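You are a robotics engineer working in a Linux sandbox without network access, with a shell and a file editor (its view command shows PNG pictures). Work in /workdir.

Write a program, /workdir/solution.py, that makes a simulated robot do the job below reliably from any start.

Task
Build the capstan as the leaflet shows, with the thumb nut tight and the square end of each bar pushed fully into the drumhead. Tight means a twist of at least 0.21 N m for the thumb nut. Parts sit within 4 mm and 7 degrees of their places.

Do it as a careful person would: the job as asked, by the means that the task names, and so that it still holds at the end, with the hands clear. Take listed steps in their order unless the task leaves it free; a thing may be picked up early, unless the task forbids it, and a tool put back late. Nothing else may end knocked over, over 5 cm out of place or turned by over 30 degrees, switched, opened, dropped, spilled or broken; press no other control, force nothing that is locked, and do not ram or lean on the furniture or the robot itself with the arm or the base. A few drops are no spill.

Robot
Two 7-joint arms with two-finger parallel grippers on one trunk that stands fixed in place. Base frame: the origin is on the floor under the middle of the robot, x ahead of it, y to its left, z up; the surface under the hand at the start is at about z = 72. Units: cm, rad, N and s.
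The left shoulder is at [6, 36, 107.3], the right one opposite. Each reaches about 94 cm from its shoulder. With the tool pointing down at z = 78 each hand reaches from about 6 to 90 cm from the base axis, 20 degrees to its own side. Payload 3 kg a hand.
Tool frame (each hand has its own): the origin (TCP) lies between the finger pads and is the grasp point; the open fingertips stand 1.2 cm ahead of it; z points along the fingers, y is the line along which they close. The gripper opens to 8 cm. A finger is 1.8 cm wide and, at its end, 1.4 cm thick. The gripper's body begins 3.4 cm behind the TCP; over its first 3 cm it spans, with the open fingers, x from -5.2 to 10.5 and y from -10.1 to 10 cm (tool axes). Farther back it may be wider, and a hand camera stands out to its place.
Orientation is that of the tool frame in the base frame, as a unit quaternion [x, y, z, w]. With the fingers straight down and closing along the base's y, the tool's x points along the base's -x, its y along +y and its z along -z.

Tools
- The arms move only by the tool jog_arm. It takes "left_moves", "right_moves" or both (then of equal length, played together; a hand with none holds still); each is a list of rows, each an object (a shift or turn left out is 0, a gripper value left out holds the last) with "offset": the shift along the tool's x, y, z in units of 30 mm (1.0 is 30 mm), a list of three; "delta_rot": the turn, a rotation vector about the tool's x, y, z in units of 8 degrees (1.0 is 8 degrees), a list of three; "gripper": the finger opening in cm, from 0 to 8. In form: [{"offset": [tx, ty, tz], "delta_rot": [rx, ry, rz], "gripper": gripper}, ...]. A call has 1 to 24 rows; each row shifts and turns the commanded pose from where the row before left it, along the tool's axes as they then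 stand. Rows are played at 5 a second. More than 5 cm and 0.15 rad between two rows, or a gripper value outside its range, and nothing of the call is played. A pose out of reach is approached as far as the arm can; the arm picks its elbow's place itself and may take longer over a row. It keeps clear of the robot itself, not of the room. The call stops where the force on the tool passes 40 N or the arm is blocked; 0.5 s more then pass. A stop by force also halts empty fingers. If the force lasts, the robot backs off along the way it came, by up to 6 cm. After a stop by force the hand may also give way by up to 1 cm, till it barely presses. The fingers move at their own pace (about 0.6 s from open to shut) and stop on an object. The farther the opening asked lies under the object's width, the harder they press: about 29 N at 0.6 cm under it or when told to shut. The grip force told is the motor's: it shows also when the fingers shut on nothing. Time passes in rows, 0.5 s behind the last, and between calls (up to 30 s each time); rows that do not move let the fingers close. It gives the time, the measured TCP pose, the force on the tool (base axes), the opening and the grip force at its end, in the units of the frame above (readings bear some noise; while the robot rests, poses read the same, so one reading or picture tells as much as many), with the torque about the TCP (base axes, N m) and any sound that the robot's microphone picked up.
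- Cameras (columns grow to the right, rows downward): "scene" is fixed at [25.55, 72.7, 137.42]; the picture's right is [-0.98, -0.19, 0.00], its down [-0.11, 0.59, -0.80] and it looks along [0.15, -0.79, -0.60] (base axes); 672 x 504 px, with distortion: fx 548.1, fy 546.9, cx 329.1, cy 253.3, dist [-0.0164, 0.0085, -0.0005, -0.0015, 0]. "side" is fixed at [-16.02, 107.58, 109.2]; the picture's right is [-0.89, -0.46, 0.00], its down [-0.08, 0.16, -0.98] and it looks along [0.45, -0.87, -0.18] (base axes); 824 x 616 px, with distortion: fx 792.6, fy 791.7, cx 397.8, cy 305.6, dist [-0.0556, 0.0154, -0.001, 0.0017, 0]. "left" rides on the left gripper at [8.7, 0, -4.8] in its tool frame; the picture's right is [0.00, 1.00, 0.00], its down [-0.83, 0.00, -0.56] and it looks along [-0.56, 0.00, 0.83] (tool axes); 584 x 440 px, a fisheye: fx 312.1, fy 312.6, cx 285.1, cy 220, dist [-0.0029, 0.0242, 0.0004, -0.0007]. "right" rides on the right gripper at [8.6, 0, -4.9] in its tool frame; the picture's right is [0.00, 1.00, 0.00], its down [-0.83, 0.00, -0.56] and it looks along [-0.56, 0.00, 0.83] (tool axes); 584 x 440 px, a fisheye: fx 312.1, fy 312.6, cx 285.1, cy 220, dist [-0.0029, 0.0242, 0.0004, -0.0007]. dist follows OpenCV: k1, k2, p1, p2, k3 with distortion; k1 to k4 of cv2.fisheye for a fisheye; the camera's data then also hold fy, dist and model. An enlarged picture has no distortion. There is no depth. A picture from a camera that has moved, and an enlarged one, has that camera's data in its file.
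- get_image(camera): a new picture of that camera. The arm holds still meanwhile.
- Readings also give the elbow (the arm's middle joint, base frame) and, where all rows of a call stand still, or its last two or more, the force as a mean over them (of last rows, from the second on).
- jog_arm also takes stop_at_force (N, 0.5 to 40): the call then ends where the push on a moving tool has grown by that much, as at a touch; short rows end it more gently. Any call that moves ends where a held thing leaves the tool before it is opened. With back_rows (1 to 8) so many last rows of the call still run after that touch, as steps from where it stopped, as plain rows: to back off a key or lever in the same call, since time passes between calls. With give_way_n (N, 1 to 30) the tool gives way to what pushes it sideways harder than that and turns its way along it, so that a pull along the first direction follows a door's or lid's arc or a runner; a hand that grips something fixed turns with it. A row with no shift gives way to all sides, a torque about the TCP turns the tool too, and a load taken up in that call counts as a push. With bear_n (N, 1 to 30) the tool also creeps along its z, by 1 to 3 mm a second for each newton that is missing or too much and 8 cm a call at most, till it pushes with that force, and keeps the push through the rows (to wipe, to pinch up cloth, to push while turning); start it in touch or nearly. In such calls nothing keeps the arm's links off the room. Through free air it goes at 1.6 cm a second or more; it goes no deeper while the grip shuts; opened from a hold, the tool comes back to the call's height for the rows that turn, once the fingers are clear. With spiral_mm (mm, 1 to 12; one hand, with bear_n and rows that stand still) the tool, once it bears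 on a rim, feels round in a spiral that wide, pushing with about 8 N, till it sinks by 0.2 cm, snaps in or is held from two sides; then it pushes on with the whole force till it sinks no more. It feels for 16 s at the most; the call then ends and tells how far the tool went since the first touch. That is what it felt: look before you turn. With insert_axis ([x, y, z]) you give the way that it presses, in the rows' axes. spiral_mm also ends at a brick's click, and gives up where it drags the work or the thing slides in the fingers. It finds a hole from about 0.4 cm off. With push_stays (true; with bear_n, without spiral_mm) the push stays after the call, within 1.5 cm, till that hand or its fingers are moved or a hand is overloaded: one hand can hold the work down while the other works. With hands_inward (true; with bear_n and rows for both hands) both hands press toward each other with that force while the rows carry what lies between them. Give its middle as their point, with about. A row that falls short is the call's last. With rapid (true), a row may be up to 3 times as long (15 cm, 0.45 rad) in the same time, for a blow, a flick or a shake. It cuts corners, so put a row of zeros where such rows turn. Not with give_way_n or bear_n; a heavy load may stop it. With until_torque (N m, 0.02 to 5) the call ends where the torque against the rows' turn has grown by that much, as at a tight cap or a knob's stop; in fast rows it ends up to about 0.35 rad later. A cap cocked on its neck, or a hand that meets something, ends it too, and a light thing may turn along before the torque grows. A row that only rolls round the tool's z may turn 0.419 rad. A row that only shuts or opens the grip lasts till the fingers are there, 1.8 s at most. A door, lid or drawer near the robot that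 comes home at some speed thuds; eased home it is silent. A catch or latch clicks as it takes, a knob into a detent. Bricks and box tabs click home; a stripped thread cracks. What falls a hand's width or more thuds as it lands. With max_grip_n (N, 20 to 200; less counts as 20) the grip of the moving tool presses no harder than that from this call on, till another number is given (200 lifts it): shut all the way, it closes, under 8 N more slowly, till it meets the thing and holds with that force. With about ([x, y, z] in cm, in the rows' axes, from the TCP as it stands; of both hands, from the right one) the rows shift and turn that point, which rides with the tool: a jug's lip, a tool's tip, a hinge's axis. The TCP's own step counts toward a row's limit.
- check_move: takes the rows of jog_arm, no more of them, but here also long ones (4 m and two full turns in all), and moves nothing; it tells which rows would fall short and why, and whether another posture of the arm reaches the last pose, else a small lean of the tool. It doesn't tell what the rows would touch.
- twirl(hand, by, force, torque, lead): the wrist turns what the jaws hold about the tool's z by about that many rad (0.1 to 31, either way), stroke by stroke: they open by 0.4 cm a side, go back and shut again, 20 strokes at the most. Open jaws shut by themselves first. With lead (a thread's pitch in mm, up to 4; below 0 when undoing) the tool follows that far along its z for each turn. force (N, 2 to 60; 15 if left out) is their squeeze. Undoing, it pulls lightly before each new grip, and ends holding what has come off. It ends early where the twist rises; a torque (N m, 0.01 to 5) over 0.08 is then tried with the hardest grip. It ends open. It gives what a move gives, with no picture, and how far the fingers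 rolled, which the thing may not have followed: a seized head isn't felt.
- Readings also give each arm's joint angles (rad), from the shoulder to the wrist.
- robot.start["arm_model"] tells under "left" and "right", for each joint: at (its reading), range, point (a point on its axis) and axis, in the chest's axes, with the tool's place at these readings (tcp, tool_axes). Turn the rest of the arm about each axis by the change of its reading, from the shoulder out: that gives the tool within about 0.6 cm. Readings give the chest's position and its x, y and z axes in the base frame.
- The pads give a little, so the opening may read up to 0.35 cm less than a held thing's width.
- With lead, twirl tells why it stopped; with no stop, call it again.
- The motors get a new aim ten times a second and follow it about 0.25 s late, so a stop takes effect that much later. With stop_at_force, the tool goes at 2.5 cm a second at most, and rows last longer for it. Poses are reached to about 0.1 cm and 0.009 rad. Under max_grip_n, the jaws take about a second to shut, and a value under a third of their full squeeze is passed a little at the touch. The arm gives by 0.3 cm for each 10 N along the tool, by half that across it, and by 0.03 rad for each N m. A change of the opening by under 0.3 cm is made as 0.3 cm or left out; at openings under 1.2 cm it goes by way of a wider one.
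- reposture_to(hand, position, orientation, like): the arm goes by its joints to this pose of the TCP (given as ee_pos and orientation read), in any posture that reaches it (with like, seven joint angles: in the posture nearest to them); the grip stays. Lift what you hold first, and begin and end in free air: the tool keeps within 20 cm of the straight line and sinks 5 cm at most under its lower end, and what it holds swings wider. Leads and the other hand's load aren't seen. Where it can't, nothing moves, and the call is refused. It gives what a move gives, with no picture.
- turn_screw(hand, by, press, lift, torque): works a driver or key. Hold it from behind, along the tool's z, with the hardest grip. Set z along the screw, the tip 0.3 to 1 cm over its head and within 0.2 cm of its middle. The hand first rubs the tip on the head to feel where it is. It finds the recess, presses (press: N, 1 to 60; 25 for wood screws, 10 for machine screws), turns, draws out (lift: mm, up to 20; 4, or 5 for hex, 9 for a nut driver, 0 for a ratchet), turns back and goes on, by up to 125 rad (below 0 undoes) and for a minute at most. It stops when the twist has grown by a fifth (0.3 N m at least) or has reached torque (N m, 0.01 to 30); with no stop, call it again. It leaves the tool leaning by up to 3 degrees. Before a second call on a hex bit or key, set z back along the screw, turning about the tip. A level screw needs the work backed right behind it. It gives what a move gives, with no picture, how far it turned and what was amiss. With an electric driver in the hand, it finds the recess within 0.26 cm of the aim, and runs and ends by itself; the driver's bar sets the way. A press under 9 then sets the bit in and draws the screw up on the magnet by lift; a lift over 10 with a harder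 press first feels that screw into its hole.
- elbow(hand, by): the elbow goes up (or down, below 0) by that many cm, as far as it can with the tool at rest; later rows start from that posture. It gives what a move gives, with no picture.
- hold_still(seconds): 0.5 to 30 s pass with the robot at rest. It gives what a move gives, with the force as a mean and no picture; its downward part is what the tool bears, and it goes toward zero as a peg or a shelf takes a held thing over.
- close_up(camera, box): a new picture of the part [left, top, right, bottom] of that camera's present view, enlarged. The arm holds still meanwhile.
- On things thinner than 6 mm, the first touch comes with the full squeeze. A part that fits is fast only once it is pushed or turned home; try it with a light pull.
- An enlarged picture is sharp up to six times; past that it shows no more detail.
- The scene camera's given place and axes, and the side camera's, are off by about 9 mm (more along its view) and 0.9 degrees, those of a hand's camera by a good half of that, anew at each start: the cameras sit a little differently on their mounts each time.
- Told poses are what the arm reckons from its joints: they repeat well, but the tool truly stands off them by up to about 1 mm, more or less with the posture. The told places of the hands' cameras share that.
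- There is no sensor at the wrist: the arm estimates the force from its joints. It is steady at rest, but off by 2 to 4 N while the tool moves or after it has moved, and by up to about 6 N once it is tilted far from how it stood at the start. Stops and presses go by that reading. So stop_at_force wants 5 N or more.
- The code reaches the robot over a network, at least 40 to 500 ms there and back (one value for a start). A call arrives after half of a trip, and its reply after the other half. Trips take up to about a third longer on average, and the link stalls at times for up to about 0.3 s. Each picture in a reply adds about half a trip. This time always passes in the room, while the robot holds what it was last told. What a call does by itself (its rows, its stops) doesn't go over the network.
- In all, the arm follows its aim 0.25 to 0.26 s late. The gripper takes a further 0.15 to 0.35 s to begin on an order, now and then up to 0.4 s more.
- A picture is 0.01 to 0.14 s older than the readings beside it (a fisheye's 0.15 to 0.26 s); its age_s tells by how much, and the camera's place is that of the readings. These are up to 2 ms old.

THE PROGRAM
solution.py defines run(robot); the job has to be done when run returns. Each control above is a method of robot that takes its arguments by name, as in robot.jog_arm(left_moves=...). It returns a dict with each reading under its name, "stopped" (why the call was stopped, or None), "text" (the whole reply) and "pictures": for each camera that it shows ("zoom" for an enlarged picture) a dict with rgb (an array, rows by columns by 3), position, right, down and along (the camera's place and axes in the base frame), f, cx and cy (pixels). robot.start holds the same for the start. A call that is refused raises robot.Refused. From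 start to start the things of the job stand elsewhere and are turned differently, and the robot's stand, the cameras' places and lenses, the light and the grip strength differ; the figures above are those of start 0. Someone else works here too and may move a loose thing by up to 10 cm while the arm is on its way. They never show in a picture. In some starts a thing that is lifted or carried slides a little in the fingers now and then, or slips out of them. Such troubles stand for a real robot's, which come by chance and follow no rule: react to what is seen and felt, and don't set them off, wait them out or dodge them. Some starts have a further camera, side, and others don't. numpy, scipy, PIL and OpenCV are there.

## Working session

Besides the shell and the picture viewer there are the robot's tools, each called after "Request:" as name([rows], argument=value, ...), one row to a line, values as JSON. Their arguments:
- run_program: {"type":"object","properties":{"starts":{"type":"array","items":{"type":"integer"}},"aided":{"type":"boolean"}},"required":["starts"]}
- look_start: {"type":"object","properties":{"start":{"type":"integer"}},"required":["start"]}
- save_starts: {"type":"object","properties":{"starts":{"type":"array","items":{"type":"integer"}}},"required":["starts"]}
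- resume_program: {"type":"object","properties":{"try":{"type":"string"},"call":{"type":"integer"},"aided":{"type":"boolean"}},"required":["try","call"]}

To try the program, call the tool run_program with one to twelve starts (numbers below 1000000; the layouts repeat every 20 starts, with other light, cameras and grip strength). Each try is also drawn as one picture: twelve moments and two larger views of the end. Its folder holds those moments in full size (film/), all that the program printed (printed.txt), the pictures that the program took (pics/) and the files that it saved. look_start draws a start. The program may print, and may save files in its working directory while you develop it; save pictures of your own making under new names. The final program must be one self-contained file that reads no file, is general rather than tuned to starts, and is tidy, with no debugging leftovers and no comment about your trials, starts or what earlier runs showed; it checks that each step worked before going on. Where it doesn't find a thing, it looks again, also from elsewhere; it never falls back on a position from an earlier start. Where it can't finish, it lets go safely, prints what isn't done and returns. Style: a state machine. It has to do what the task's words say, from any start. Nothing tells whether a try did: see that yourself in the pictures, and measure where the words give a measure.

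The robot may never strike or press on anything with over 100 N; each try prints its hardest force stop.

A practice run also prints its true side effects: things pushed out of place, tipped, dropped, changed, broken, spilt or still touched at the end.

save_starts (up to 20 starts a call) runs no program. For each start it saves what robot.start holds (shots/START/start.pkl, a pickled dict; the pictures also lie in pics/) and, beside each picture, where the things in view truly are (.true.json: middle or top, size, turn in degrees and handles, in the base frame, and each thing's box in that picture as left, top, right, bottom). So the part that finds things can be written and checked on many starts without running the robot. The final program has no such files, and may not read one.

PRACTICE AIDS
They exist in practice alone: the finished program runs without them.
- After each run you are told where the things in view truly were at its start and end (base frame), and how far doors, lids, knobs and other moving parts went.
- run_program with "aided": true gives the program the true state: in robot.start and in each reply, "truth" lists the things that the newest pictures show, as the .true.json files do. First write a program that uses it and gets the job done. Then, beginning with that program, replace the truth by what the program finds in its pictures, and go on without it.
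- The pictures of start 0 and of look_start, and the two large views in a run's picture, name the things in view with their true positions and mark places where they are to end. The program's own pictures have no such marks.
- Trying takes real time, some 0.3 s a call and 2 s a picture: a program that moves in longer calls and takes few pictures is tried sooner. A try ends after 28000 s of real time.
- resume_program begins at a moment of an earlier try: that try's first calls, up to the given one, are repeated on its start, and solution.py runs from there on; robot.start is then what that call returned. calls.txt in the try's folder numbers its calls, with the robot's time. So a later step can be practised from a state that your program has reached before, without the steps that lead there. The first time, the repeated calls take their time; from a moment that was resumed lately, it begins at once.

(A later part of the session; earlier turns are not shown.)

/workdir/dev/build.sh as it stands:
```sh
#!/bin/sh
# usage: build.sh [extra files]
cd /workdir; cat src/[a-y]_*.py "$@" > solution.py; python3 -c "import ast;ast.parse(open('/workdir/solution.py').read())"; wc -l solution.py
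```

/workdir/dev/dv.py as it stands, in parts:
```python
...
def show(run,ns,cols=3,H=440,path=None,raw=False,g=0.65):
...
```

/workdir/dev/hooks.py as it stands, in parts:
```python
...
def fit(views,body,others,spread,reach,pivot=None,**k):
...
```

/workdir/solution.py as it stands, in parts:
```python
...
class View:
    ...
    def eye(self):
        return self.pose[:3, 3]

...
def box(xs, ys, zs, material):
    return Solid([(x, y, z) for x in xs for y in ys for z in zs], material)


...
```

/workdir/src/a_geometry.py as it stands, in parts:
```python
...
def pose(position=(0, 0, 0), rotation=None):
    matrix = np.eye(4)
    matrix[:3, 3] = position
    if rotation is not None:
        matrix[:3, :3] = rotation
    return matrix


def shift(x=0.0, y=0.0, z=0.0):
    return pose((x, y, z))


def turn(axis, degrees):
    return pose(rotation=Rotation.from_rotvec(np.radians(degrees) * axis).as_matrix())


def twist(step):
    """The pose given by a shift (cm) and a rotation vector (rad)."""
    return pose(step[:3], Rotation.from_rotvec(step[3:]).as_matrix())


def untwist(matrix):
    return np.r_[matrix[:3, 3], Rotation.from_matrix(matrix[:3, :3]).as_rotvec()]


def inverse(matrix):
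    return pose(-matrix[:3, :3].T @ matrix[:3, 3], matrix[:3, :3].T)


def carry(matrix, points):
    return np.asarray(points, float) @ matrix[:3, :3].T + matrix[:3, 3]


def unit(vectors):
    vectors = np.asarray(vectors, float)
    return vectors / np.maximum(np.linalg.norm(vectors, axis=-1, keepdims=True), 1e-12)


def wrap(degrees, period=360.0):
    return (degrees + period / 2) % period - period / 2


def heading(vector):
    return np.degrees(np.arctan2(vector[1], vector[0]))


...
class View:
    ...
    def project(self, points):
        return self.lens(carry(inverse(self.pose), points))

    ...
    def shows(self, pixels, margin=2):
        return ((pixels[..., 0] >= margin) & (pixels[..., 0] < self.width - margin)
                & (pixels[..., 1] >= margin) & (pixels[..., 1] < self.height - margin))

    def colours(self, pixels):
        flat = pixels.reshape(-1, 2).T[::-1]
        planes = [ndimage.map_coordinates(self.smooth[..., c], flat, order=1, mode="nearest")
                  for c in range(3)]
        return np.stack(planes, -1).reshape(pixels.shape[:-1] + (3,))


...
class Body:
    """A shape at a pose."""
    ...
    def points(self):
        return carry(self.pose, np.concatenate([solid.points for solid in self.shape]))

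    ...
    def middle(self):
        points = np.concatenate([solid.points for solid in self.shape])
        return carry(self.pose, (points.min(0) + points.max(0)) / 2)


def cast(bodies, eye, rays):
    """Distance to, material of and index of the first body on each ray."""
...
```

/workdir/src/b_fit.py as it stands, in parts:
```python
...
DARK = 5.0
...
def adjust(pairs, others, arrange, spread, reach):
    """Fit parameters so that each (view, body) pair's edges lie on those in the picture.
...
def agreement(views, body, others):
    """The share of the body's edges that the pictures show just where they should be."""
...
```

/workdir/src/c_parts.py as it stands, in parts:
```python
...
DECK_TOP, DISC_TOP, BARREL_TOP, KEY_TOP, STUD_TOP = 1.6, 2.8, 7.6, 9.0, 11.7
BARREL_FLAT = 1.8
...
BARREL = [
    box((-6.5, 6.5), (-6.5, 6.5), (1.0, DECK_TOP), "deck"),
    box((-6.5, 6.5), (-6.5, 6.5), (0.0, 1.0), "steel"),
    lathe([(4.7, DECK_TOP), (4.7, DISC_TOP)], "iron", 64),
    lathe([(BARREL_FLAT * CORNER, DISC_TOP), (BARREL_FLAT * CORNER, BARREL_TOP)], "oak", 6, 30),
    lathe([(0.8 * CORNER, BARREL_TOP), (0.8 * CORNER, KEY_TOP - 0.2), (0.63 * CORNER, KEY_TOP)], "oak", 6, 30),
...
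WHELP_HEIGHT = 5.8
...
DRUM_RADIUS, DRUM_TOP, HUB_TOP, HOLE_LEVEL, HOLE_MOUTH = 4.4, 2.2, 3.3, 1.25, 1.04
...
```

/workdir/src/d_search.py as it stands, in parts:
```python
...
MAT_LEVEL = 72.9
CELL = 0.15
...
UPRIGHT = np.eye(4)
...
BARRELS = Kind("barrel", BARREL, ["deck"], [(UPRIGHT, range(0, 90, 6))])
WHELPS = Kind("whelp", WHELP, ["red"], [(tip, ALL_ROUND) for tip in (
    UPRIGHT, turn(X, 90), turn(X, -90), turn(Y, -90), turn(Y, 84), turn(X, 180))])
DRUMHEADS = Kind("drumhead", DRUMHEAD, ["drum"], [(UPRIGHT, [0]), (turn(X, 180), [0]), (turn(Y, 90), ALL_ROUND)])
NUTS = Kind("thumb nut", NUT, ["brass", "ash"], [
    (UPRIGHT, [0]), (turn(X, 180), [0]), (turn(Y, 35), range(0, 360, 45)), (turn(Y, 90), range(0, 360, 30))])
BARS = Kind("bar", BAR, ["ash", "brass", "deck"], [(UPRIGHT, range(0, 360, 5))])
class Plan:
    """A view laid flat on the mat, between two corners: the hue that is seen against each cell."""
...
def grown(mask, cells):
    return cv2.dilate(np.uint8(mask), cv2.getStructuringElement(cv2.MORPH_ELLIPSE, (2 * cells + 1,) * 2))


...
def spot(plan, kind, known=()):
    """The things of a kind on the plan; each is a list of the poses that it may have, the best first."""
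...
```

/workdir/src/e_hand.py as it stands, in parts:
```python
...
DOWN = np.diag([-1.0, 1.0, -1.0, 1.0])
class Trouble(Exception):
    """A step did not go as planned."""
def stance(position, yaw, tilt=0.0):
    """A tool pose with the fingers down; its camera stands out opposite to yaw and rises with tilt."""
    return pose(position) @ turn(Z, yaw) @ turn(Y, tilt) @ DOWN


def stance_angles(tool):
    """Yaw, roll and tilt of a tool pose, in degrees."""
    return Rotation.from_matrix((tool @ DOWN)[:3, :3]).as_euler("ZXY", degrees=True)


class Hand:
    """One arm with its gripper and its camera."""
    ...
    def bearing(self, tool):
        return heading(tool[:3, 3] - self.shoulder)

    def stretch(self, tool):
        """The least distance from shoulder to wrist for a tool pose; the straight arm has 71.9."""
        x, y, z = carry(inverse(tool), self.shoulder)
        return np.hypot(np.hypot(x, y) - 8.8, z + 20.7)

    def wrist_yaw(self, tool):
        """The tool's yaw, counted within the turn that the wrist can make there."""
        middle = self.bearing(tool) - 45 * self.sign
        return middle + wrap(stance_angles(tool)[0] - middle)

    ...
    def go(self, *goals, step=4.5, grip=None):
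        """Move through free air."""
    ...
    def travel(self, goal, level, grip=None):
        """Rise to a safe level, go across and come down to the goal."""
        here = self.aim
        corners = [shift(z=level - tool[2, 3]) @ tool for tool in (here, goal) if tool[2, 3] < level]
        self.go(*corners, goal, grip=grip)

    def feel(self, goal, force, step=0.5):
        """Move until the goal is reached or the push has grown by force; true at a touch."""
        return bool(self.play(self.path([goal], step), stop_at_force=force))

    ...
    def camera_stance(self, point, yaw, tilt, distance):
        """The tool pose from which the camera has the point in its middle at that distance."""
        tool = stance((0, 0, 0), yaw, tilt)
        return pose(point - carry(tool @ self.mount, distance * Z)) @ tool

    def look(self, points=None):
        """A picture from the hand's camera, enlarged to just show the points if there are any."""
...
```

View /workdir/m1.png

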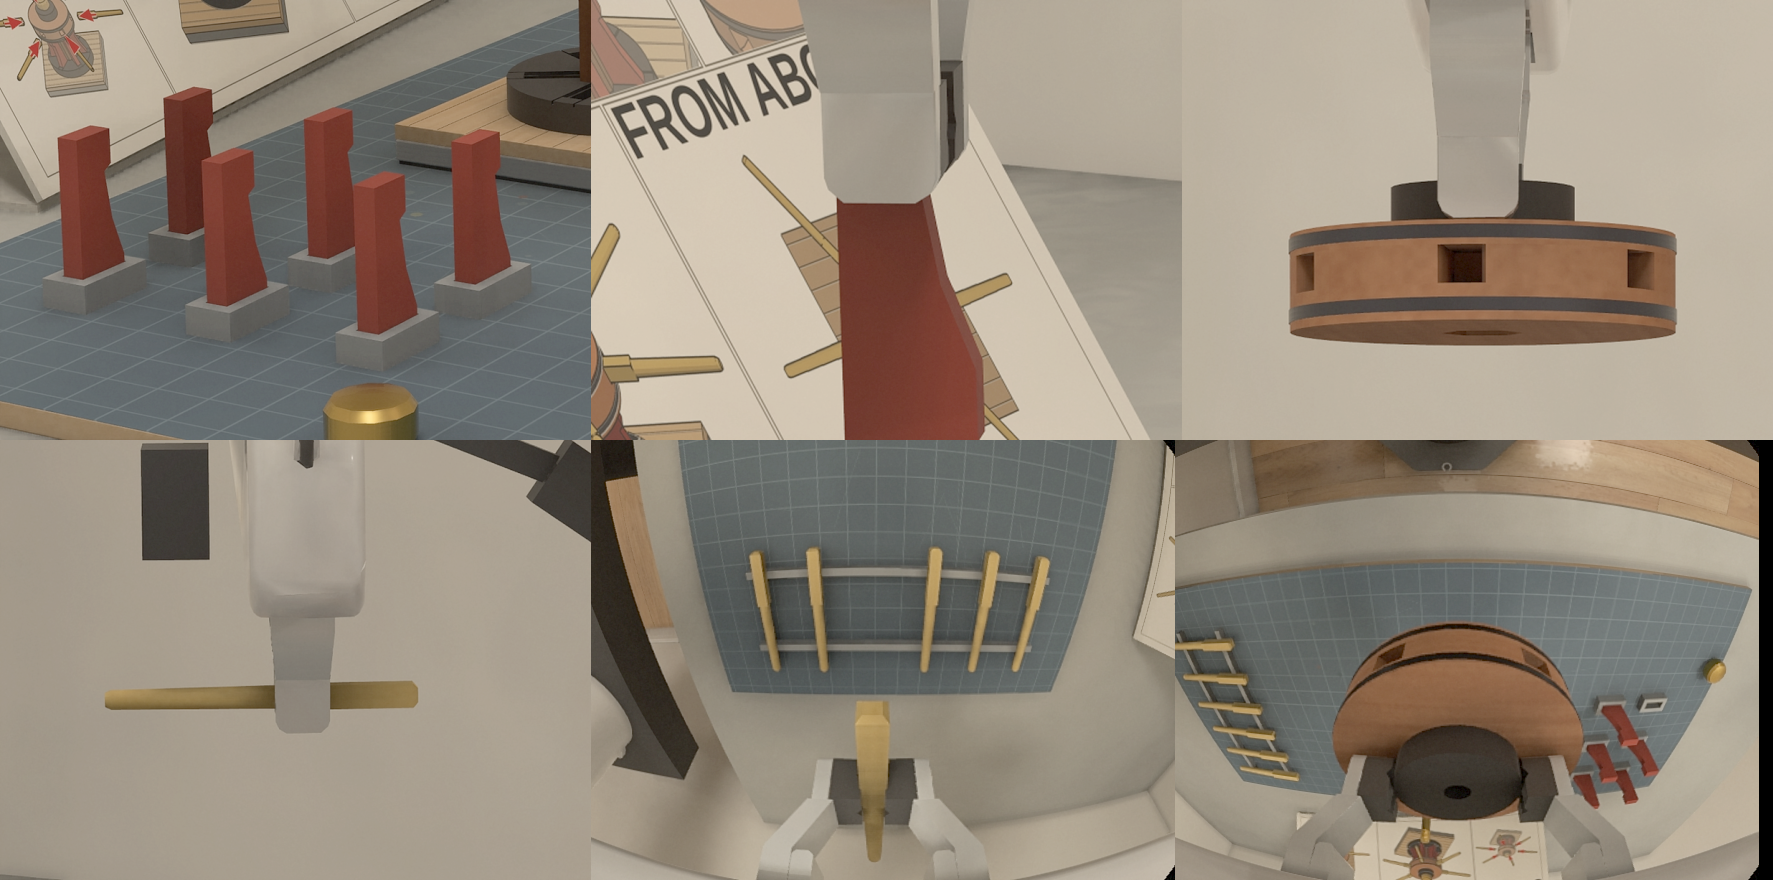

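```bash
cd /workdir; cat > src/f_bench.py <<'E'


# ----------------------------------------------------------------------------
# What is known of the bench
# ----------------------------------------------------------------------------

HOLE_DEPTH = 2.6
SIXTHS = range(0, 360, 60)


class Place:
    """Where a part belongs, in the barrel's frame; turns are the yaws that it may have there."""

    def __init__(self, kind, name, where, turns=(0,)):
        self.kind, self.name, self.where, self.turns = kind, name, where, turns
        self.filled = False


def leaflet_places():
    """The places in the order of the leaflet's steps."""
    whelp = shift(BARREL_FLAT + 0.03, 0, DECK_TOP)
    bar = shift(DRUM_RADIUS - HOLE_DEPTH, 0, BARREL_TOP + HOLE_LEVEL)
    return [*(Place(WHELPS, f"whelp {n + 1}", turn(Z, yaw) @ whelp) for n, yaw in enumerate(SIXTHS)),
            Place(DRUMHEADS, "drumhead", shift(z=BARREL_TOP), SIXTHS),
            Place(NUTS, "thumb nut", shift(z=BARREL_TOP + HUB_TOP), range(0, 360, 30)),
            *(Place(BARS, f"bar {n + 1}", turn(Z, yaw) @ bar) for n, yaw in enumerate(SIXTHS))]


def hole_yaw(views, drumhead, others):
    """By how many degrees the bar holes in the rim are turned from the drumhead's x axis."""
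    angles = np.radians(np.arange(0, 360, 0.25))
    outward = np.column_stack([np.cos(angles), np.sin(angles), 0 * angles])
    half = round(4 * np.degrees(HOLE_MOUTH / 2 / DRUM_RADIUS))
    score = np.zeros(240)
    for view in views:
        rings = [carry(drumhead.pose, DRUM_RADIUS * outward + (HOLE_LEVEL + z) * Z) for z in (-0.2, 0, 0.15, 0.3)]
        pixels = view.project(np.array(rings))
        light = np.log(view.colours(pixels).sum(-1) + DARK).mean(0)
        sight = rings[1] - view.eye
        facing = -np.sum(unit(sight) * (outward @ drumhead.pose[:3, :3].T), 1)
        free = cast([view.fingers, *others], view.eye, unit(sight))[0] > np.linalg.norm(sight, axis=1)
        seen = ndimage.minimum_filter1d((facing > 0.15) & free & view.shows(pixels).all(0), 25, mode="wrap")
        rise = ndimage.gaussian_filter1d(light, 3, order=1, mode="wrap") * facing * seen
        score += (np.roll(rise, -half) - np.roll(rise, half)).reshape(6, -1).sum(0)
    return wrap(np.argmax(score) / 4, 60), score.max()


class Bench:
    """The barrel with what has been fitted to it, the mat and the loose parts."""

    def __init__(self, barrel, mat):
        self.barrel, self.mat = barrel, mat
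        self.places = leaflet_places()
        self.loose = {}
        self.stands = []

    def body(self, place):
        return Body(place.kind.shape, self.barrel.pose @ place.where)

    def built(self):
        return [self.barrel] + [self.body(place) for place in self.places if place.filled]

    def things(self, but=None):
        """All that stands on the mat, except for one loose part."""
        loose = [body for bodies in self.loose.values() for body in bodies if body is not but]
        return self.built() + self.stands + loose

    def plan(self, view):
        """The view laid flat over the mat and the table round it, short of the leaflet."""
        corners = self.mat.points[:, :2]
        return Plan(view, corners.min(0) - (8, 12), corners.max(0) + (2, 12))

    def take_stock(self, views):
        """Note the loose parts that the views show."""
        plans = [self.plan(view) for view in views]
        self.loose = {}
        for kind in (DRUMHEADS, WHELPS, BARS, NUTS):
            sighted = [(np.linalg.norm(guesses[0].middle - plan.eye), guesses[0])
                       for plan in plans for guesses in spot(plan, kind, self.things())]
            bodies = self.loose[kind] = []
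            for _, body in sorted(sighted, key=lambda sighting: sighting[0]):
                if all(np.linalg.norm(body.middle - other.middle) > 3 for other in bodies):
                    bodies.append(body)


def find_mat(plan):
    """The mat as a flat box."""
    mask = cv2.morphologyEx(np.uint8(plan.mask(["mat"])), cv2.MORPH_OPEN, np.ones((9, 9)))
    labels, _ = ndimage.label(grown(mask, 6))
    rows, columns = np.nonzero(mask & (labels == 1 + np.argmax(np.bincount(labels.ravel())[1:])))
    return plan.low + CELL * np.column_stack([columns, rows])
E
cat > src/g_job.py <<'E'


# ----------------------------------------------------------------------------
# The job
# ----------------------------------------------------------------------------

class Grip:
    """A way to hold a part: the tool's pose in the part's frame and the width between the pads."""

    def __init__(self, tool, width):
        self.tool, self.width = tool, width


FITTING_GRIPS = {
    WHELPS: [Grip(stance((1.17, 0, WHELP_HEIGHT), 180, -6), 0.8)],
    DRUMHEADS: [Grip(stance((0, 0, DRUM_TOP + 1.4), yaw), 4.2) for yaw in range(30, 360, 60)],
    NUTS: [Grip(stance((0, 0, 1.45), yaw), 2.7) for yaw in range(15, 360, 30)],
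    BARS: [Grip(stance((3.9, 0, 0.37), 180), 0.8)],
}
TRAVEL_LEVEL = 92.0


def effort(stretch):
    """Grows steeply as the arm straightens."""
    return np.exp((min(stretch, 90.0) - 66.0) / 2)


class State(Enum):
    FIND_BARREL = auto()
    CALIBRATE = auto()
    REVIEW = auto()
    SURVEY = auto()
    CHOOSE = auto()
    MEASURE = auto()
    GRASP = auto()
    SEAT_WHELP = auto()
    SEAT_DRUMHEAD = auto()
    SCREW_NUT = auto()
    PUSH_BAR = auto()
    CHECK = auto()
    RECOVER = auto()
    FINISH = auto()


FITTING_STATES = {WHELPS: State.SEAT_WHELP, DRUMHEADS: State.SEAT_DRUMHEAD, NUTS: State.SCREW_NUT, BARS: State.PUSH_BAR}


class Job:
    """The state machine; each state is the method of its name and returns the next state."""

    def __init__(self, robot):
        readings = dict(robot.start)
        self.hands = [Hand(robot, readings, side) for side in ("left", "right")]
        self.bench = None
        self.hand = self.place = self.part = self.grip = self.hold = None

    def run(self, state=State.FIND_BARREL):
        while state is not None:
            try:
                state = getattr(self, state.name.lower())()
            except Trouble as trouble:
                print(f"{state.name}: {trouble}")
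                state = State.RECOVER

    # ---- helpers ----

    def park(self, hand):
        spot_ = stance((36, 46 * hand.sign, 102), 0)
        if np.linalg.norm((hand.pose - spot_)[:3, 3]) > 2:
            hand.travel(spot_, TRAVEL_LEVEL)

    def use(self, hand):
        self.hand = hand
        self.park(next(other for other in self.hands if other is not hand))
        return hand

    def overview(self, x, y):
        views = []
        for hand in self.hands:
            hand.travel(stance((x, y + 19 * hand.sign, 106), 0, 25), TRAVEL_LEVEL, grip=8)
            views.append(hand.look())
        return views

    def look_at(self, point, yaw, tilt, distance, radius):
        hand = self.hand
        hand.travel(hand.camera_stance(point, yaw, tilt, distance), 88.0, grip=8)
        return hand.look(point + radius * np.r_[np.eye(3), -np.eye(3)])

    # ---- states ----

    def find_barrel(self):
        views = self.overview(54, 0)
        plans = [Plan(view, (20, -60), (100, 60)) for view in views]
        corners = np.concatenate([find_mat(plan) for plan in plans])
        low, high = corners.min(0), corners.max(0)
        mat = Body([box(*zip(low, high), (MAT_LEVEL - 0.9, MAT_LEVEL), "mat")], np.eye(4))
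        found = [(fit([view], guesses[0], [view.fingers], (1, 1, 0.3, 0, 0, 5), 1.5), guesses[0])
                 for view in views for guesses in spot(Plan(view, low - 4, high + 4), BARRELS)]
        share, barrel = max(found, key=lambda item: item[0])
        self.bench = Bench(barrel, mat)
        return State.CALIBRATE

    def calibrate(self):
        barrel = self.bench.barrel
        for hand in self.hands[::-1]:
            self.use(hand)
            point = barrel.position + 3 * Z
            views = []
            for yaw, tilt in ((0, 25), (0, -8), (80, -8), (80, 25), (-80, 25), (-80, -8), (-160, 0), (-160, 20)):
                tool = hand.camera_stance(point, hand.bearing(barrel.pose) + yaw * hand.sign, tilt, 25)
                if hand.stretch(tool) < 69 and len(views) < 6:
                    hand.travel(tool, 88.0)
                    views.append(hand.look(barrel.points))
            for reach in (1.5, 0.3):
                mount, place = hand.mount, barrel.pose

                def arrange(values):
                    hand.mount, barrel.pose = mount @ twist(values[:6]), place @ twist(values[6:])
                    for view in views:
                        view.pose = view.tool @ hand.mount

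                spread = (0.5, 0.5, 0.5, 0.01, 0.01, 0.01, 0.7, 0.7, 0.5, 0.002, 0.002, 0.03)
                share = adjust([(view, barrel) for view in views], [], arrange, spread, reach)
                barrel.pose = max((barrel.pose, barrel.pose @ turn(Z, 90)), key=lambda place: agreement(
                    views, Body(BARREL[3:4], place), [Body(BARREL[:3], place)]))
            print("calibrated", hand.side, len(views), share, hand.mount[:3, 3], barrel.position, heading(barrel.pose[:3, 0]))
        return State.SURVEY

    def survey(self):
        x, y, _ = self.bench.mat.middle
        self.bench.take_stock(self.overview(x, y))
        for kind, bodies in self.bench.loose.items():
            print(kind.name, [(b.middle.round(1).tolist(), round(heading(b.pose[:3, 0])), round(b.pose[2, 2], 1)) for b in bodies])
        return State.CHOOSE

    def targets(self, place, grip):
        return [self.bench.barrel.pose @ place.where @ turn(Z, yaw) @ grip.tool for yaw in place.turns]

    def choose(self):
        bench = self.bench
        empty = [place for place in bench.places if not place.filled]
        if not empty:
            return State.FINISH
        kind = empty[0].kind
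        places, parts = [place for place in empty if place.kind is kind], bench.loose[kind]
        if not parts:
            return State.SURVEY
        grip = FITTING_GRIPS[kind][0]
        backed = shift(3 if kind is BARS else 0)
        costs = np.array([[[effort(hand.stretch(self.targets(place, grip)[0] @ backed))
                            + effort(hand.stretch(stance(part.middle + 3 * Z, 0)))
                            for part in parts] for place in places] for hand in self.hands])
        pairs = zip(*linear_sum_assignment(costs.min(0)))
        row, column = min(pairs, key=lambda pair: np.linalg.norm(parts[pair[1]].middle - bench.barrel.position))
        self.place, self.part = places[row], parts[column]
        self.use(self.hands[np.argmin(costs[:, row, column])])
        print("CHOSE", self.place.name, heading((bench.barrel.pose @ self.place.where)[:3, 0]), self.hand.side, self.part.middle)
        return State.MEASURE

    def measure(self):
        hand, bench, part, kind = self.hand, self.bench, self.part, self.place.kind
        others = bench.things(but=part)
        self.views, guesses = [], []
        point = part.middle
        for yaw in (0, 75):
            view = self.look_at(point, hand.bearing(part.pose) + yaw, 0, 24, kind.radius + 2.5)
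            self.views.append(view)
            sighted = spot(Plan(view, point[:2] - 12, point[:2] + 12), kind, bench.built())
            sighted = [g for g in sighted if np.linalg.norm((g[0].middle - point)[:2]) < 3]
            if not sighted:
                bench.loose[kind].remove(part)
                return State.SURVEY
            guesses += min(sighted, key=lambda g: np.linalg.norm(g[0].middle - point))
        shares = [fit(self.views, guess, others, (0.7, 0.7, 0.7, 8, 8, 8), 0.8) for guess in guesses]
        part.pose = guesses[np.argmax(shares)].pose
        if kind is DRUMHEADS:
            yaw, strength = hole_yaw(self.views, part, others)
            print("holes", yaw, strength)
            part.pose = part.pose @ turn(Z, yaw)
        if kind is BARS:
            part.pose = max((part.pose @ turn(X, roll) for roll in range(0, 360, 90)), key=lambda place: place[2, 2])
        print("measured", max(shares), part.position, stance_angles(part.pose @ DOWN))
        return State.GRASP

    def grasp(self):
        hand, bench, part, kind = self.hand, self.bench, self.part, self.place.kind
        others = bench.things(but=part)

        def cost(grip):
            tool = part.pose @ grip.tool
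            room = hand.room(tool, grip.width + 1.4, others)
            return 5 * (1 - room) + effort(hand.stretch(tool)) + abs(hand.wrist_yaw(tool) - hand.bearing(tool)) / 200

        grip = self.grip = min(FITTING_GRIPS[kind], key=cost)
        hand.travel(part.pose @ grip.tool @ shift(z=-3.5), 88.0, grip=min(8.0, grip.width + 3.5))
        view = hand.look(part.points)
        share = fit([view, *self.views], part, [view.fingers, *others], (0.2, 0.2, 0.2, 2, 2, 2), 0.3)
        fit([view], part, [view.fingers, *others], (0.08, 0.08, 0.03, 0.1, 0.1, 0.1), 0.2)
        tool = part.pose @ grip.tool
        hand.go(tool @ shift(z=-2.2), grip=grip.width + 1.4)
        if hand.feel(tool, 10):
            raise Trouble("touched")
        self.hold = inverse(hand.pose) @ part.pose
        print("hold planned", untwist(grip.tool @ self.hold))
        hand.grip(0)
        if abs(hand.opening - grip.width) > 0.3:
            raise Trouble("missed")
        hand.go(shift(z=2) @ hand.aim, step=1.0)
        bench.loose[kind].remove(part)
        return FITTING_STATES[kind]

    def sight(self, points):
        """Measure the held part and the barrel in one picture."""
        hand, bench, part = self.hand, self.bench, self.part
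        part.pose = hand.pose @ self.hold
        view = hand.look(np.r_[part.points, points])
        around = [view.fingers, *bench.built()]
        fit([view], part, around, (0.15, 0.04, 0.15, 0.5, 2, 0.7), 0.4, pivot=view.tool)
        self.hold = inverse(view.tool) @ part.pose
        print("hold seen", untwist(self.grip.tool @ self.hold))
        fit([view], bench.barrel, [part, *around], (0.3, 0.3, 0.15, 0.2, 0.2, 1), 0.5)
        return view

    def tool_for(self, offset, yaw=0):
        return self.bench.barrel.pose @ self.place.where @ offset @ turn(Z, yaw) @ inverse(self.hold)

    def seat_miss(self, yaw=0):
        """Where the held part is, in the frame of its place."""
        return inverse(self.bench.barrel.pose @ self.place.where @ turn(Z, yaw)) @ self.hand.pose @ self.hold

    def seat_whelp(self):
        hand = self.hand
        hand.travel(self.tool_for(shift(1.0, 0, 2.0)), TRAVEL_LEVEL)
        self.sight(carry(self.bench.barrel.pose @ self.place.where, [(5, 6, 0), (5, -6, 0), (6, 0, -1.6)]))
        hand.go(self.tool_for(shift(-0.02, 0, 1.6)), step=0.6)
        print("above", untwist(self.seat_miss()))
        hand.feel(self.tool_for(shift(-0.02, 0, -0.1)), 8)
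        print("seated", untwist(self.seat_miss()))
        if self.seat_miss()[2, 3] > 0.25:
            raise Trouble("blocked")
        hand.grip(1.4)
        hand.go(shift(z=2.5) @ hand.aim @ shift(0.3), step=1.0)
        return State.CHECK

    def free_yaw(self):
        hand = self.hand
        return min(self.place.turns, key=lambda yaw: abs(wrap(
            stance_angles(self.tool_for(UPRIGHT, yaw))[0] - hand.bearing(self.bench.barrel.pose))))

    def seat_drumhead(self):
        hand, bench = self.hand, self.bench
        yaw = self.free_yaw()
        hand.travel(self.tool_for(shift(z=5.0), yaw) @ shift(-7), TRAVEL_LEVEL)
        view = self.sight(bench.barrel.points)
        turned, strength = hole_yaw([view], self.part, [])
        print("holes", turned, strength)
        self.hold = self.hold @ turn(Z, turned)
        hand.go(self.tool_for(shift(z=5.0), yaw), self.tool_for(shift(z=4.4), yaw), step=2.0)
        print("above", untwist(self.seat_miss(yaw)))
        hand.feel(self.tool_for(shift(z=-0.1), yaw), 8)
        print("seated", untwist(self.seat_miss(yaw)))
        if self.seat_miss()[2, 3] > 0.25:
            raise Trouble("blocked")
        hand.grip(6.0)
        hand.go(shift(z=3) @ hand.aim, step=1.5)
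        return State.CHECK

    def screw_nut(self):
        return None

    def check(self):
        self.place.filled = True
        return State.CHOOSE

    def recover(self):
        return None

    def finish(self):
        return None


def run(robot):
    Job(robot).run()
E
dev/build.sh dev/hooks.py
```

```text
1178 solution.py
```

Request:
run_program(starts=[0])

```text
start 0: the program ran to its end; ended at 204 s after 115 calls; force stops 1, the hardest at 40 N; side effects: capstan whelp1 is still touched; picture: runs/009_start0/film.png
truly, at the start (base frame, cm): capstan whelp middle [55.5, 18.5, 75.8], turned -90.0 degrees; capstan whelp middle [55.5, 24.0, 75.8], turned -90.0 degrees; capstan whelp middle [49.5, 18.5, 75.8], turned -90.0 degrees; capstan whelp middle [49.5, 24.0, 75.8], turned -90.0 degrees; capstan whelp middle [43.5, 18.5, 75.8], turned -90.0 degrees; capstan whelp middle [43.5, 24.0, 75.8], turned -90.0 degrees; drumhead middle [31.8, 3.1, 74.5], turned 87.0 degrees; capstan bar middle [56.5, -24.0, 74.1], turned -90.0 degrees; capstan bar middle [52.3, -24.0, 74.1], turned -90.0 degrees; capstan bar middle [48.1, -24.0, 74.1], turned -90.0 degrees; capstan bar middle [43.9, -24.0, 74.1], turned -90.0 degrees; capstan bar middle [39.7, -24.0, 74.1], turned -90.0 degrees; capstan bar middle [35.5, -24.0, 74.1], turned -90.0 degrees; thumb nut middle [39.1, 31.1, 73.8], turned -21.0 degrees; capstan barrel middle [49.0, 0.0, 78.7], turned -90.0 degrees; capstan leaflet middle [78.0, -4.0, 85.3], turned -81.0 degrees
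truly, at the end (base frame, cm): capstan whelp middle [49.0, -2.9, 77.4], turned -90.0 degrees; capstan whelp middle [46.7, 1.4, 78.4], turned -30.0 degrees; capstan whelp middle [51.5, 1.4, 77.4], turned 30.0 degrees; capstan whelp middle [46.5, -1.4, 77.4], turned -150.0 degrees; capstan whelp middle [43.5, 18.5, 75.8], turned -90.0 degrees; capstan whelp middle [49.0, 2.9, 77.4], turned 90.0 degrees; drumhead middle [31.8, 3.1, 74.5], turned 87.0 degrees; capstan bar middle [56.5, -24.0, 74.1], turned -90.0 degrees; capstan bar middle [52.3, -24.0, 74.1], turned -90.0 degrees; capstan bar middle [48.1, -24.0, 74.1], turned -90.0 degrees; capstan bar middle [43.9, -24.0, 74.1], turned -90.0 degrees; capstan bar middle [39.7, -24.0, 74.1], turned -90.0 degrees; capstan bar middle [35.5, -24.0, 74.1], turned -90.0 degrees; thumb nut middle [39.1, 31.1, 73.8], turned -21.0 degrees; capstan barrel middle [49.0, 0.0, 78.7], turned -90.0 degrees; capstan board middle [46.0, 0.0, 72.9], turned -90.0 degrees
2.95] d [-0.06  0.21  0.05] [3.  0.7 0.1]
  fit#74 WHELP [33, 34] share 0.37 at [55.42 25.03 78.75] d [ 0.14  0.23 -0.05] [ 3.1 -0.3  0.2]
  fit#75 WHELP [33, 34] share 0.38 at [55.41 23.35 78.74] d [ 0.2  -0.11 -0.04] [-3.1  0.4  0.2]
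  fit#76 WHELP [33, 34] share 0.24 at [56.18 24.73 78.6 ] d [ 0.16 -0.03  0.1 ] [ 1.2 -0.9  2.1]
  fit#77 WHELP [33, 34] share 0.26 at [55.01 23.69 73.04] d [-0.04 -0.02  0.14] [-1.1 -2.2  0.6]
measured 0.5182926829268293 [55.73 23.34 72.94] [89.75 -2.99  0.25]
    t191.9 l jog_a 22  p[55.24 24.92 82.05] a[-90.4   2.9  -6.5] F[-2.  2. -3.] M[-0.12 -0.23  0.04] w4.29 j7 -42 
  look v035 left zoom
  fit#78 WHELP [35, 33, 34] share 0.36 at [55.74 23.35 72.91] d [ 0.01 -0.01 -0.03] [ 0.2  0.5 -0. ]
  fit#79 WHELP [35] share 0.31 at [55.74 23.35 72.91] d [0. 0. 0.] [ 0. -0.  0.]
    t193.3 l jog_a 2  p[55.43 24.86 80.79] a[-90.3   2.5  -7.1] F[-2.  2. -3.] M[-0.35 -0.29  0.05] w2.2 j7 -42 
    t194.9 l jog_a 5 {'stop_at_force': 10} p[55.49 24.57 78.6 ] a[-90.3   2.5  -7.1] F[-2.  1. -1.] M[-0.16 -0.23  0.14] w2.2 j7 -40 
hold planned [ 0.06 -0.    0.08 -0.   -0.   -0.  ]
    t196.4 l jog_a 2  p[55.4  24.55 78.63] a[-90.3   2.5  -6.9] F[-4.  2. -1.] M[-0.22  0.12  0.06] w0.77 j7 -40 
    t197.7 l jog_a 3  p[55.49 24.54 80.6 ] a[-90.4   2.9  -6.9] F[-2.  2. -4.] M[-0.28 -0.23 -0.13] w0.77 j7 -41 
    t201.4 l jog_a 15  p[45.58  2.04 82.1 ] a[-30.1  -0.4  -6.2] F[-1.  2. -3.] M[-0.27 -0.23  0.01] w0.77 j7 46 
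  look v036 left zoom
  fit#80 WHELP [36] share 0.47 at [46.54  1.41 76.43] d [-0.02  0.03  0.04] [0.3 0.1 0.2]
hold seen [ 0.04  0.03  0.12  0.   -0.    0.  ]
  fit#81 BARREL [36] share 0.79 at [48.96  0.02 72.87] d [0.   0.02 0.01] [ 0.1 -0.1 -0.1]
    t203.0 l jog_a 3  p[46.33  1.63 81.72] a[-30.5   0.3  -5.9] F[-6.  5. -0.] M[-0.19  0.06  0.03] w0.77 j7 45 
above [ 0.14 -0.06  1.57 -0.   -0.   -0.  ]
    t204.2 l jog_a 4 {'stop_at_force': 8} p[46.44  1.51 81.22] a[-30.5   0.2  -6.1] F[-2.  4. -1.] M[-0.41 -0.31 -0.07] w0.77 j7 46 stopped in row 3 (left hand): the force on the tool changed by as much as was asked; the commanded pose now lies on the row's line, as far along as the tool got
      TEXT left joints allow a turn about the tool's z of: [4.538, -2.618] | stops so far: 1, the hardest at 40 N | stopped in row 3 (left hand): the force on the tool changed by as much as was asked; the commanded pose now lies on the row's line, as far along as the tool got
seated [-0.04 -0.01  1.07 -0.    0.   -0.  ]
SEAT_WHELP: blocked
```

```bash
cd /workdir; grep -E "calib|^whelp|^bar|^drum|^thumb|CHOSE|measured|hold|above|seated|TEXT" runs/009_start0/printed.txt | cut -c1-260; grep -E "fit#" runs/009_start0/printed.txt | sed -n '3,18p;66,76p' | cut -c1-150; cd dev; python3 -c "
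from dv import *
show('009_',[17,18,19,20,33,34,35,36],4,raw=False)"
```

```text
calibrated right 6 0.8536345776031434 [ 8.98  0.21 -5.26] [48.99  0.07 72.97] 89.5328387094899
calibrated left 6 0.839821314613912 [ 7.96 -0.27 -5.03] [48.97  0.02 72.88] 89.81878076398996
drumhead [([31.9, 3.2, 74.6], 0, np.float64(1.0))]
whelp [([43.7, 24.5, 75.8], 75, np.float64(1.0)), ([49.5, 18.3, 75.8], -90, np.float64(1.0)), ([49.8, 24.3, 75.8], 60, np.float64(1.0)), ([55.7, 18.5, 75.8], -45, np.float64(1.0)), ([55.9, 24.4, 75.8], 45, np.float64(1.0)), ([57.0, 27.0, 74.0], -105, np.float6
bar [([39.7, -24.0, 73.3], 90, np.float64(1.0)), ([35.5, -24.0, 73.3], -90, np.float64(1.0)), ([44.1, -23.9, 73.3], 90, np.float64(1.0)), ([48.4, -24.2, 73.3], -90, np.float64(1.0)), ([52.7, -24.2, 73.3], -90, np.float64(1.0)), ([24.6, 26.6, 73.3], 90, np.floa
thumb nut [([39.3, 30.9, 74.3], 150, np.float64(0.0))]
CHOSE whelp 6 29.81879770808116 left [49.51 18.33 75.8 ]
measured 0.5826086956521739 [49.47 19.53 72.91] [-90.19   0.17  -0.08]
hold planned [-0.03  0.    0.04 -0.    0.   -0.  ]
hold seen [ 0.05  0.    0.05 -0.   -0.   -0.  ]
above [ 0.02  0.09  1.67  0.    0.   -0.  ]
seated [ 0.01  0.01  0.1   0.    0.   -0.  ]
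CHOSE whelp 4 -90.20874176281153 left [55.74 18.48 75.8 ]
measured 0.7004405286343612 [55.51 19.6  72.84] [-90.13   0.09   0.05]
hold planned [-0.09  0.02  0.01 -0.   -0.    0.  ]
hold seen [ 0.01  0.02  0.01 -0.   -0.01  0.  ]
above [ 0.07 -0.06  1.69 -0.   -0.01 -0.  ]
      TEXT left joints allow a turn about the tool's z of: [6.283, -0.349] | stopped in row 4 (left hand): the force on the tool changed by as much as was asked; the commanded pose now lies on the row's line, as far along as the tool got
seated [ 0.02  0.    0.12  0.   -0.    0.  ]
CHOSE whelp 3 -150.21304632341048 left [49.79 24.3  75.8 ]
measured 0.6888888888888889 [49.46 25.07 72.93] [-90.3   -0.02  -0.02]
hold planned [-0.05 -0.01 -0.03 -0.   -0.   -0.  ]
hold seen [ 0.01  0.01  0.01  0.   -0.    0.  ]
above [ 0.03  0.03  1.55 -0.   -0.   -0.  ]
    t143.5 l jog_a 4 {'stop_at_force': 8} p[46.34 -1.5  80.34] a[29.8  0.2 -6.2] F[-2.  1. -2.] M[-0.08 -0.29 -0.04] w0.75 j7 60 stopped in row 4 (left hand): the force on the tool passed its limit at 40 N (the readings are from after the stop); the commanded 
      TEXT left joints allow a turn about the tool's z of: [5.585, -1.396] | stops so far: 1, the hardest at 40 N | stopped in row 4 (left hand): the force on the tool passed its limit at 40 N (the readings are from after the stop); the commanded pose is now t
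seated [ 0.01  0.02  0.09 -0.   -0.    0.  ]
CHOSE whelp 1 89.84606856971332 left [43.72 24.45 75.8 ]
measured 0.6875 [43.45 25.07 72.95] [-90.55   0.02   0.03]
hold planned [ 0.02 -0.08  0.   -0.   -0.   -0.  ]
hold seen [ 0.01 -0.03 -0.02  0.   -0.   -0.  ]
above [ 0.    0.09  1.6   0.01 -0.   -0.  ]
seated [-0.    0.01  0.07 -0.    0.   -0.  ]
CHOSE whelp 2 149.8317181125441 left [55.86 24.39 75.8 ]
measured 0.5182926829268293 [55.73 23.34 72.94] [89.75 -2.99  0.25]
hold planned [ 0.06 -0.    0.08 -0.   -0.   -0.  ]
hold seen [ 0.04  0.03  0.12  0.   -0.    0.  ]
above [ 0.14 -0.06  1.57 -0.   -0.   -0.  ]
      TEXT left joints allow a turn about the tool's z of: [4.538, -2.618] | stops so far: 1, the hardest at 40 N | stopped in row 3 (left hand): the force on the tool changed by as much as was asked; the commanded pose now lies on the row's line, as far along
seated [-0.04 -0.01  1.07 -0.    0.   -0.  ]
  fit#2 WHELP [17, 18] share 0.34 at [49.58 19.41 72.98] d [0.23 0.14 0.08] [ 3.3 -2.1 -4.9]
  fit#3 WHELP [17, 18] share 0.58 at [49.47 19.53 72.91] d [ 0.16 -0.31  0.01] [ 0.2 -0.1 14.8]
  fit#4 WHELP [17, 18] share 0.27 at [50.38 19.11 73.  ] d [ 0.19 -0.11  0.1 ] [2.8 2.4 4. ]
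  fit#5 WHELP [17, 18] share 0.17 at [50.34 17.57 78.74] d [-0.28 -0.17 -0.04] [-0.5  3.1 -1.8]
  fit#6 WHELP [17, 18] share 0.40 at [49.72 17.83 72.98] d [-0.13 -0.38  0.08] [-3.4 -0.1 12.3]
  fit#7 WHELP [17, 18] share 0.25 at [49.12 19.39 73.05] d [0.11 0.01 0.15] [-0.1 -0.2 -4.6]
  fit#8 WHELP [17, 18] share 0.58 at [49.47 19.53 72.91] d [-0.04  0.02  0.01] [ 0.2 -0.1 -0.1]
  fit#9 WHELP [17, 18] share 0.30 at [49.74 19.93 78.73] d [-0.05  0.14 -0.03] [ 1.  -2.5 -4.7]
  fit#10 WHELP [17, 18] share 0.39 at [49.77 17.75 72.99] d [-0.11 -0.32  0.09] [-3.7  1.4 -0.7]
  fit#11 WHELP [17, 18] share 0.08 at [51.58 23.59 73.16] d [-0.05 -0.14  0.17] [-0.3 -0.  -0. ]
  fit#12 WHELP [17, 18] share 0.25 at [49.35 17.85 78.78] d [ 0.25  0.11 -0.08] [-3.7  0.1 -7.4]
  fit#13 WHELP [17, 18] share 0.30 at [49.29 19.53 78.88] d [ 0.11  0.31 -0.18] [2.8 1.6 6.4]
  fit#14 WHELP [19, 17, 18] share 0.66 at [49.46 19.53 72.93] d [ 0.   -0.01  0.01] [-0.1  0.  -0.2]
  fit#15 WHELP [19] share 0.81 at [49.46 19.54 72.93] d [-0.01 -0.    0.  ] [-0. -0.  0.]
  fit#16 WHELP [20] share 0.64 at [51.46  1.43 76.47] d [0.08 0.   0.01] [ 0.2 -0.3  0.1]
  fit#17 BARREL [20] share 0.79 at [48.99  0.05 72.84] d [ 0.03 -0.03 -0.03] [-0.1 -0.1 -0. ]
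  fit#65 BARREL [32] share 0.86 at [48.98  0.01 72.86] d [-0.02 -0.04  0.  ] [-0.   0.1 -0. ]
  fit#66 WHELP [33, 34] share 0.45 at [55.73 25.1  72.95] d [0.08 0.29 0.05] [3.  0.7 0.1]
  fit#67 WHELP [33, 34] share 0.26 at [55.28 24.92 72.73] d [ 0.16  0.05 -0.17] [ 0.3  0.1 -1.7]
  fit#68 WHELP [33, 34] share 0.23 at [56.45 24.86 72.62] d [-0.07  0.2  -0.28] [2.  1.4 1.6]
  fit#69 WHELP [33, 34] share 0.24 at [56.35 24.63 72.75] d [ 0.24 -0.13 -0.15] [1.4 1.2 4.7]
  fit#70 WHELP [33, 34] share 0.19 at [55.28 23.61 72.88] d [-0.03  0.04 -0.02] [-3.7 -3.4 -4. ]
  fit#71 WHELP [33, 34] share 0.52 at [55.73 23.34 72.94] d [-0.21 -0.29  0.04] [-3.   0.3 -0.3]
  fit#72 WHELP [33, 34] share 0.52 at [55.73 23.34 72.94] d [-0.21 -0.08  0.04] [-3.   0.3 -0.2]
  fit#73 WHELP [33, 34] share 0.44 at [55.73 25.1  72.95] d [-0.06  0.21  0.05] [3.  0.7 0.1]
  fit#74 WHELP [33, 34] share 0.37 at [55.42 25.03 78.75] d [ 0.14  0.23 -0.05] [ 3.1 -0.3  0.2]
  fit#75 WHELP [33, 34] share 0.38 at [55.41 23.35 78.74] d [ 0.2  -0.11 -0.04] [-3.1  0.4  0.2]
```

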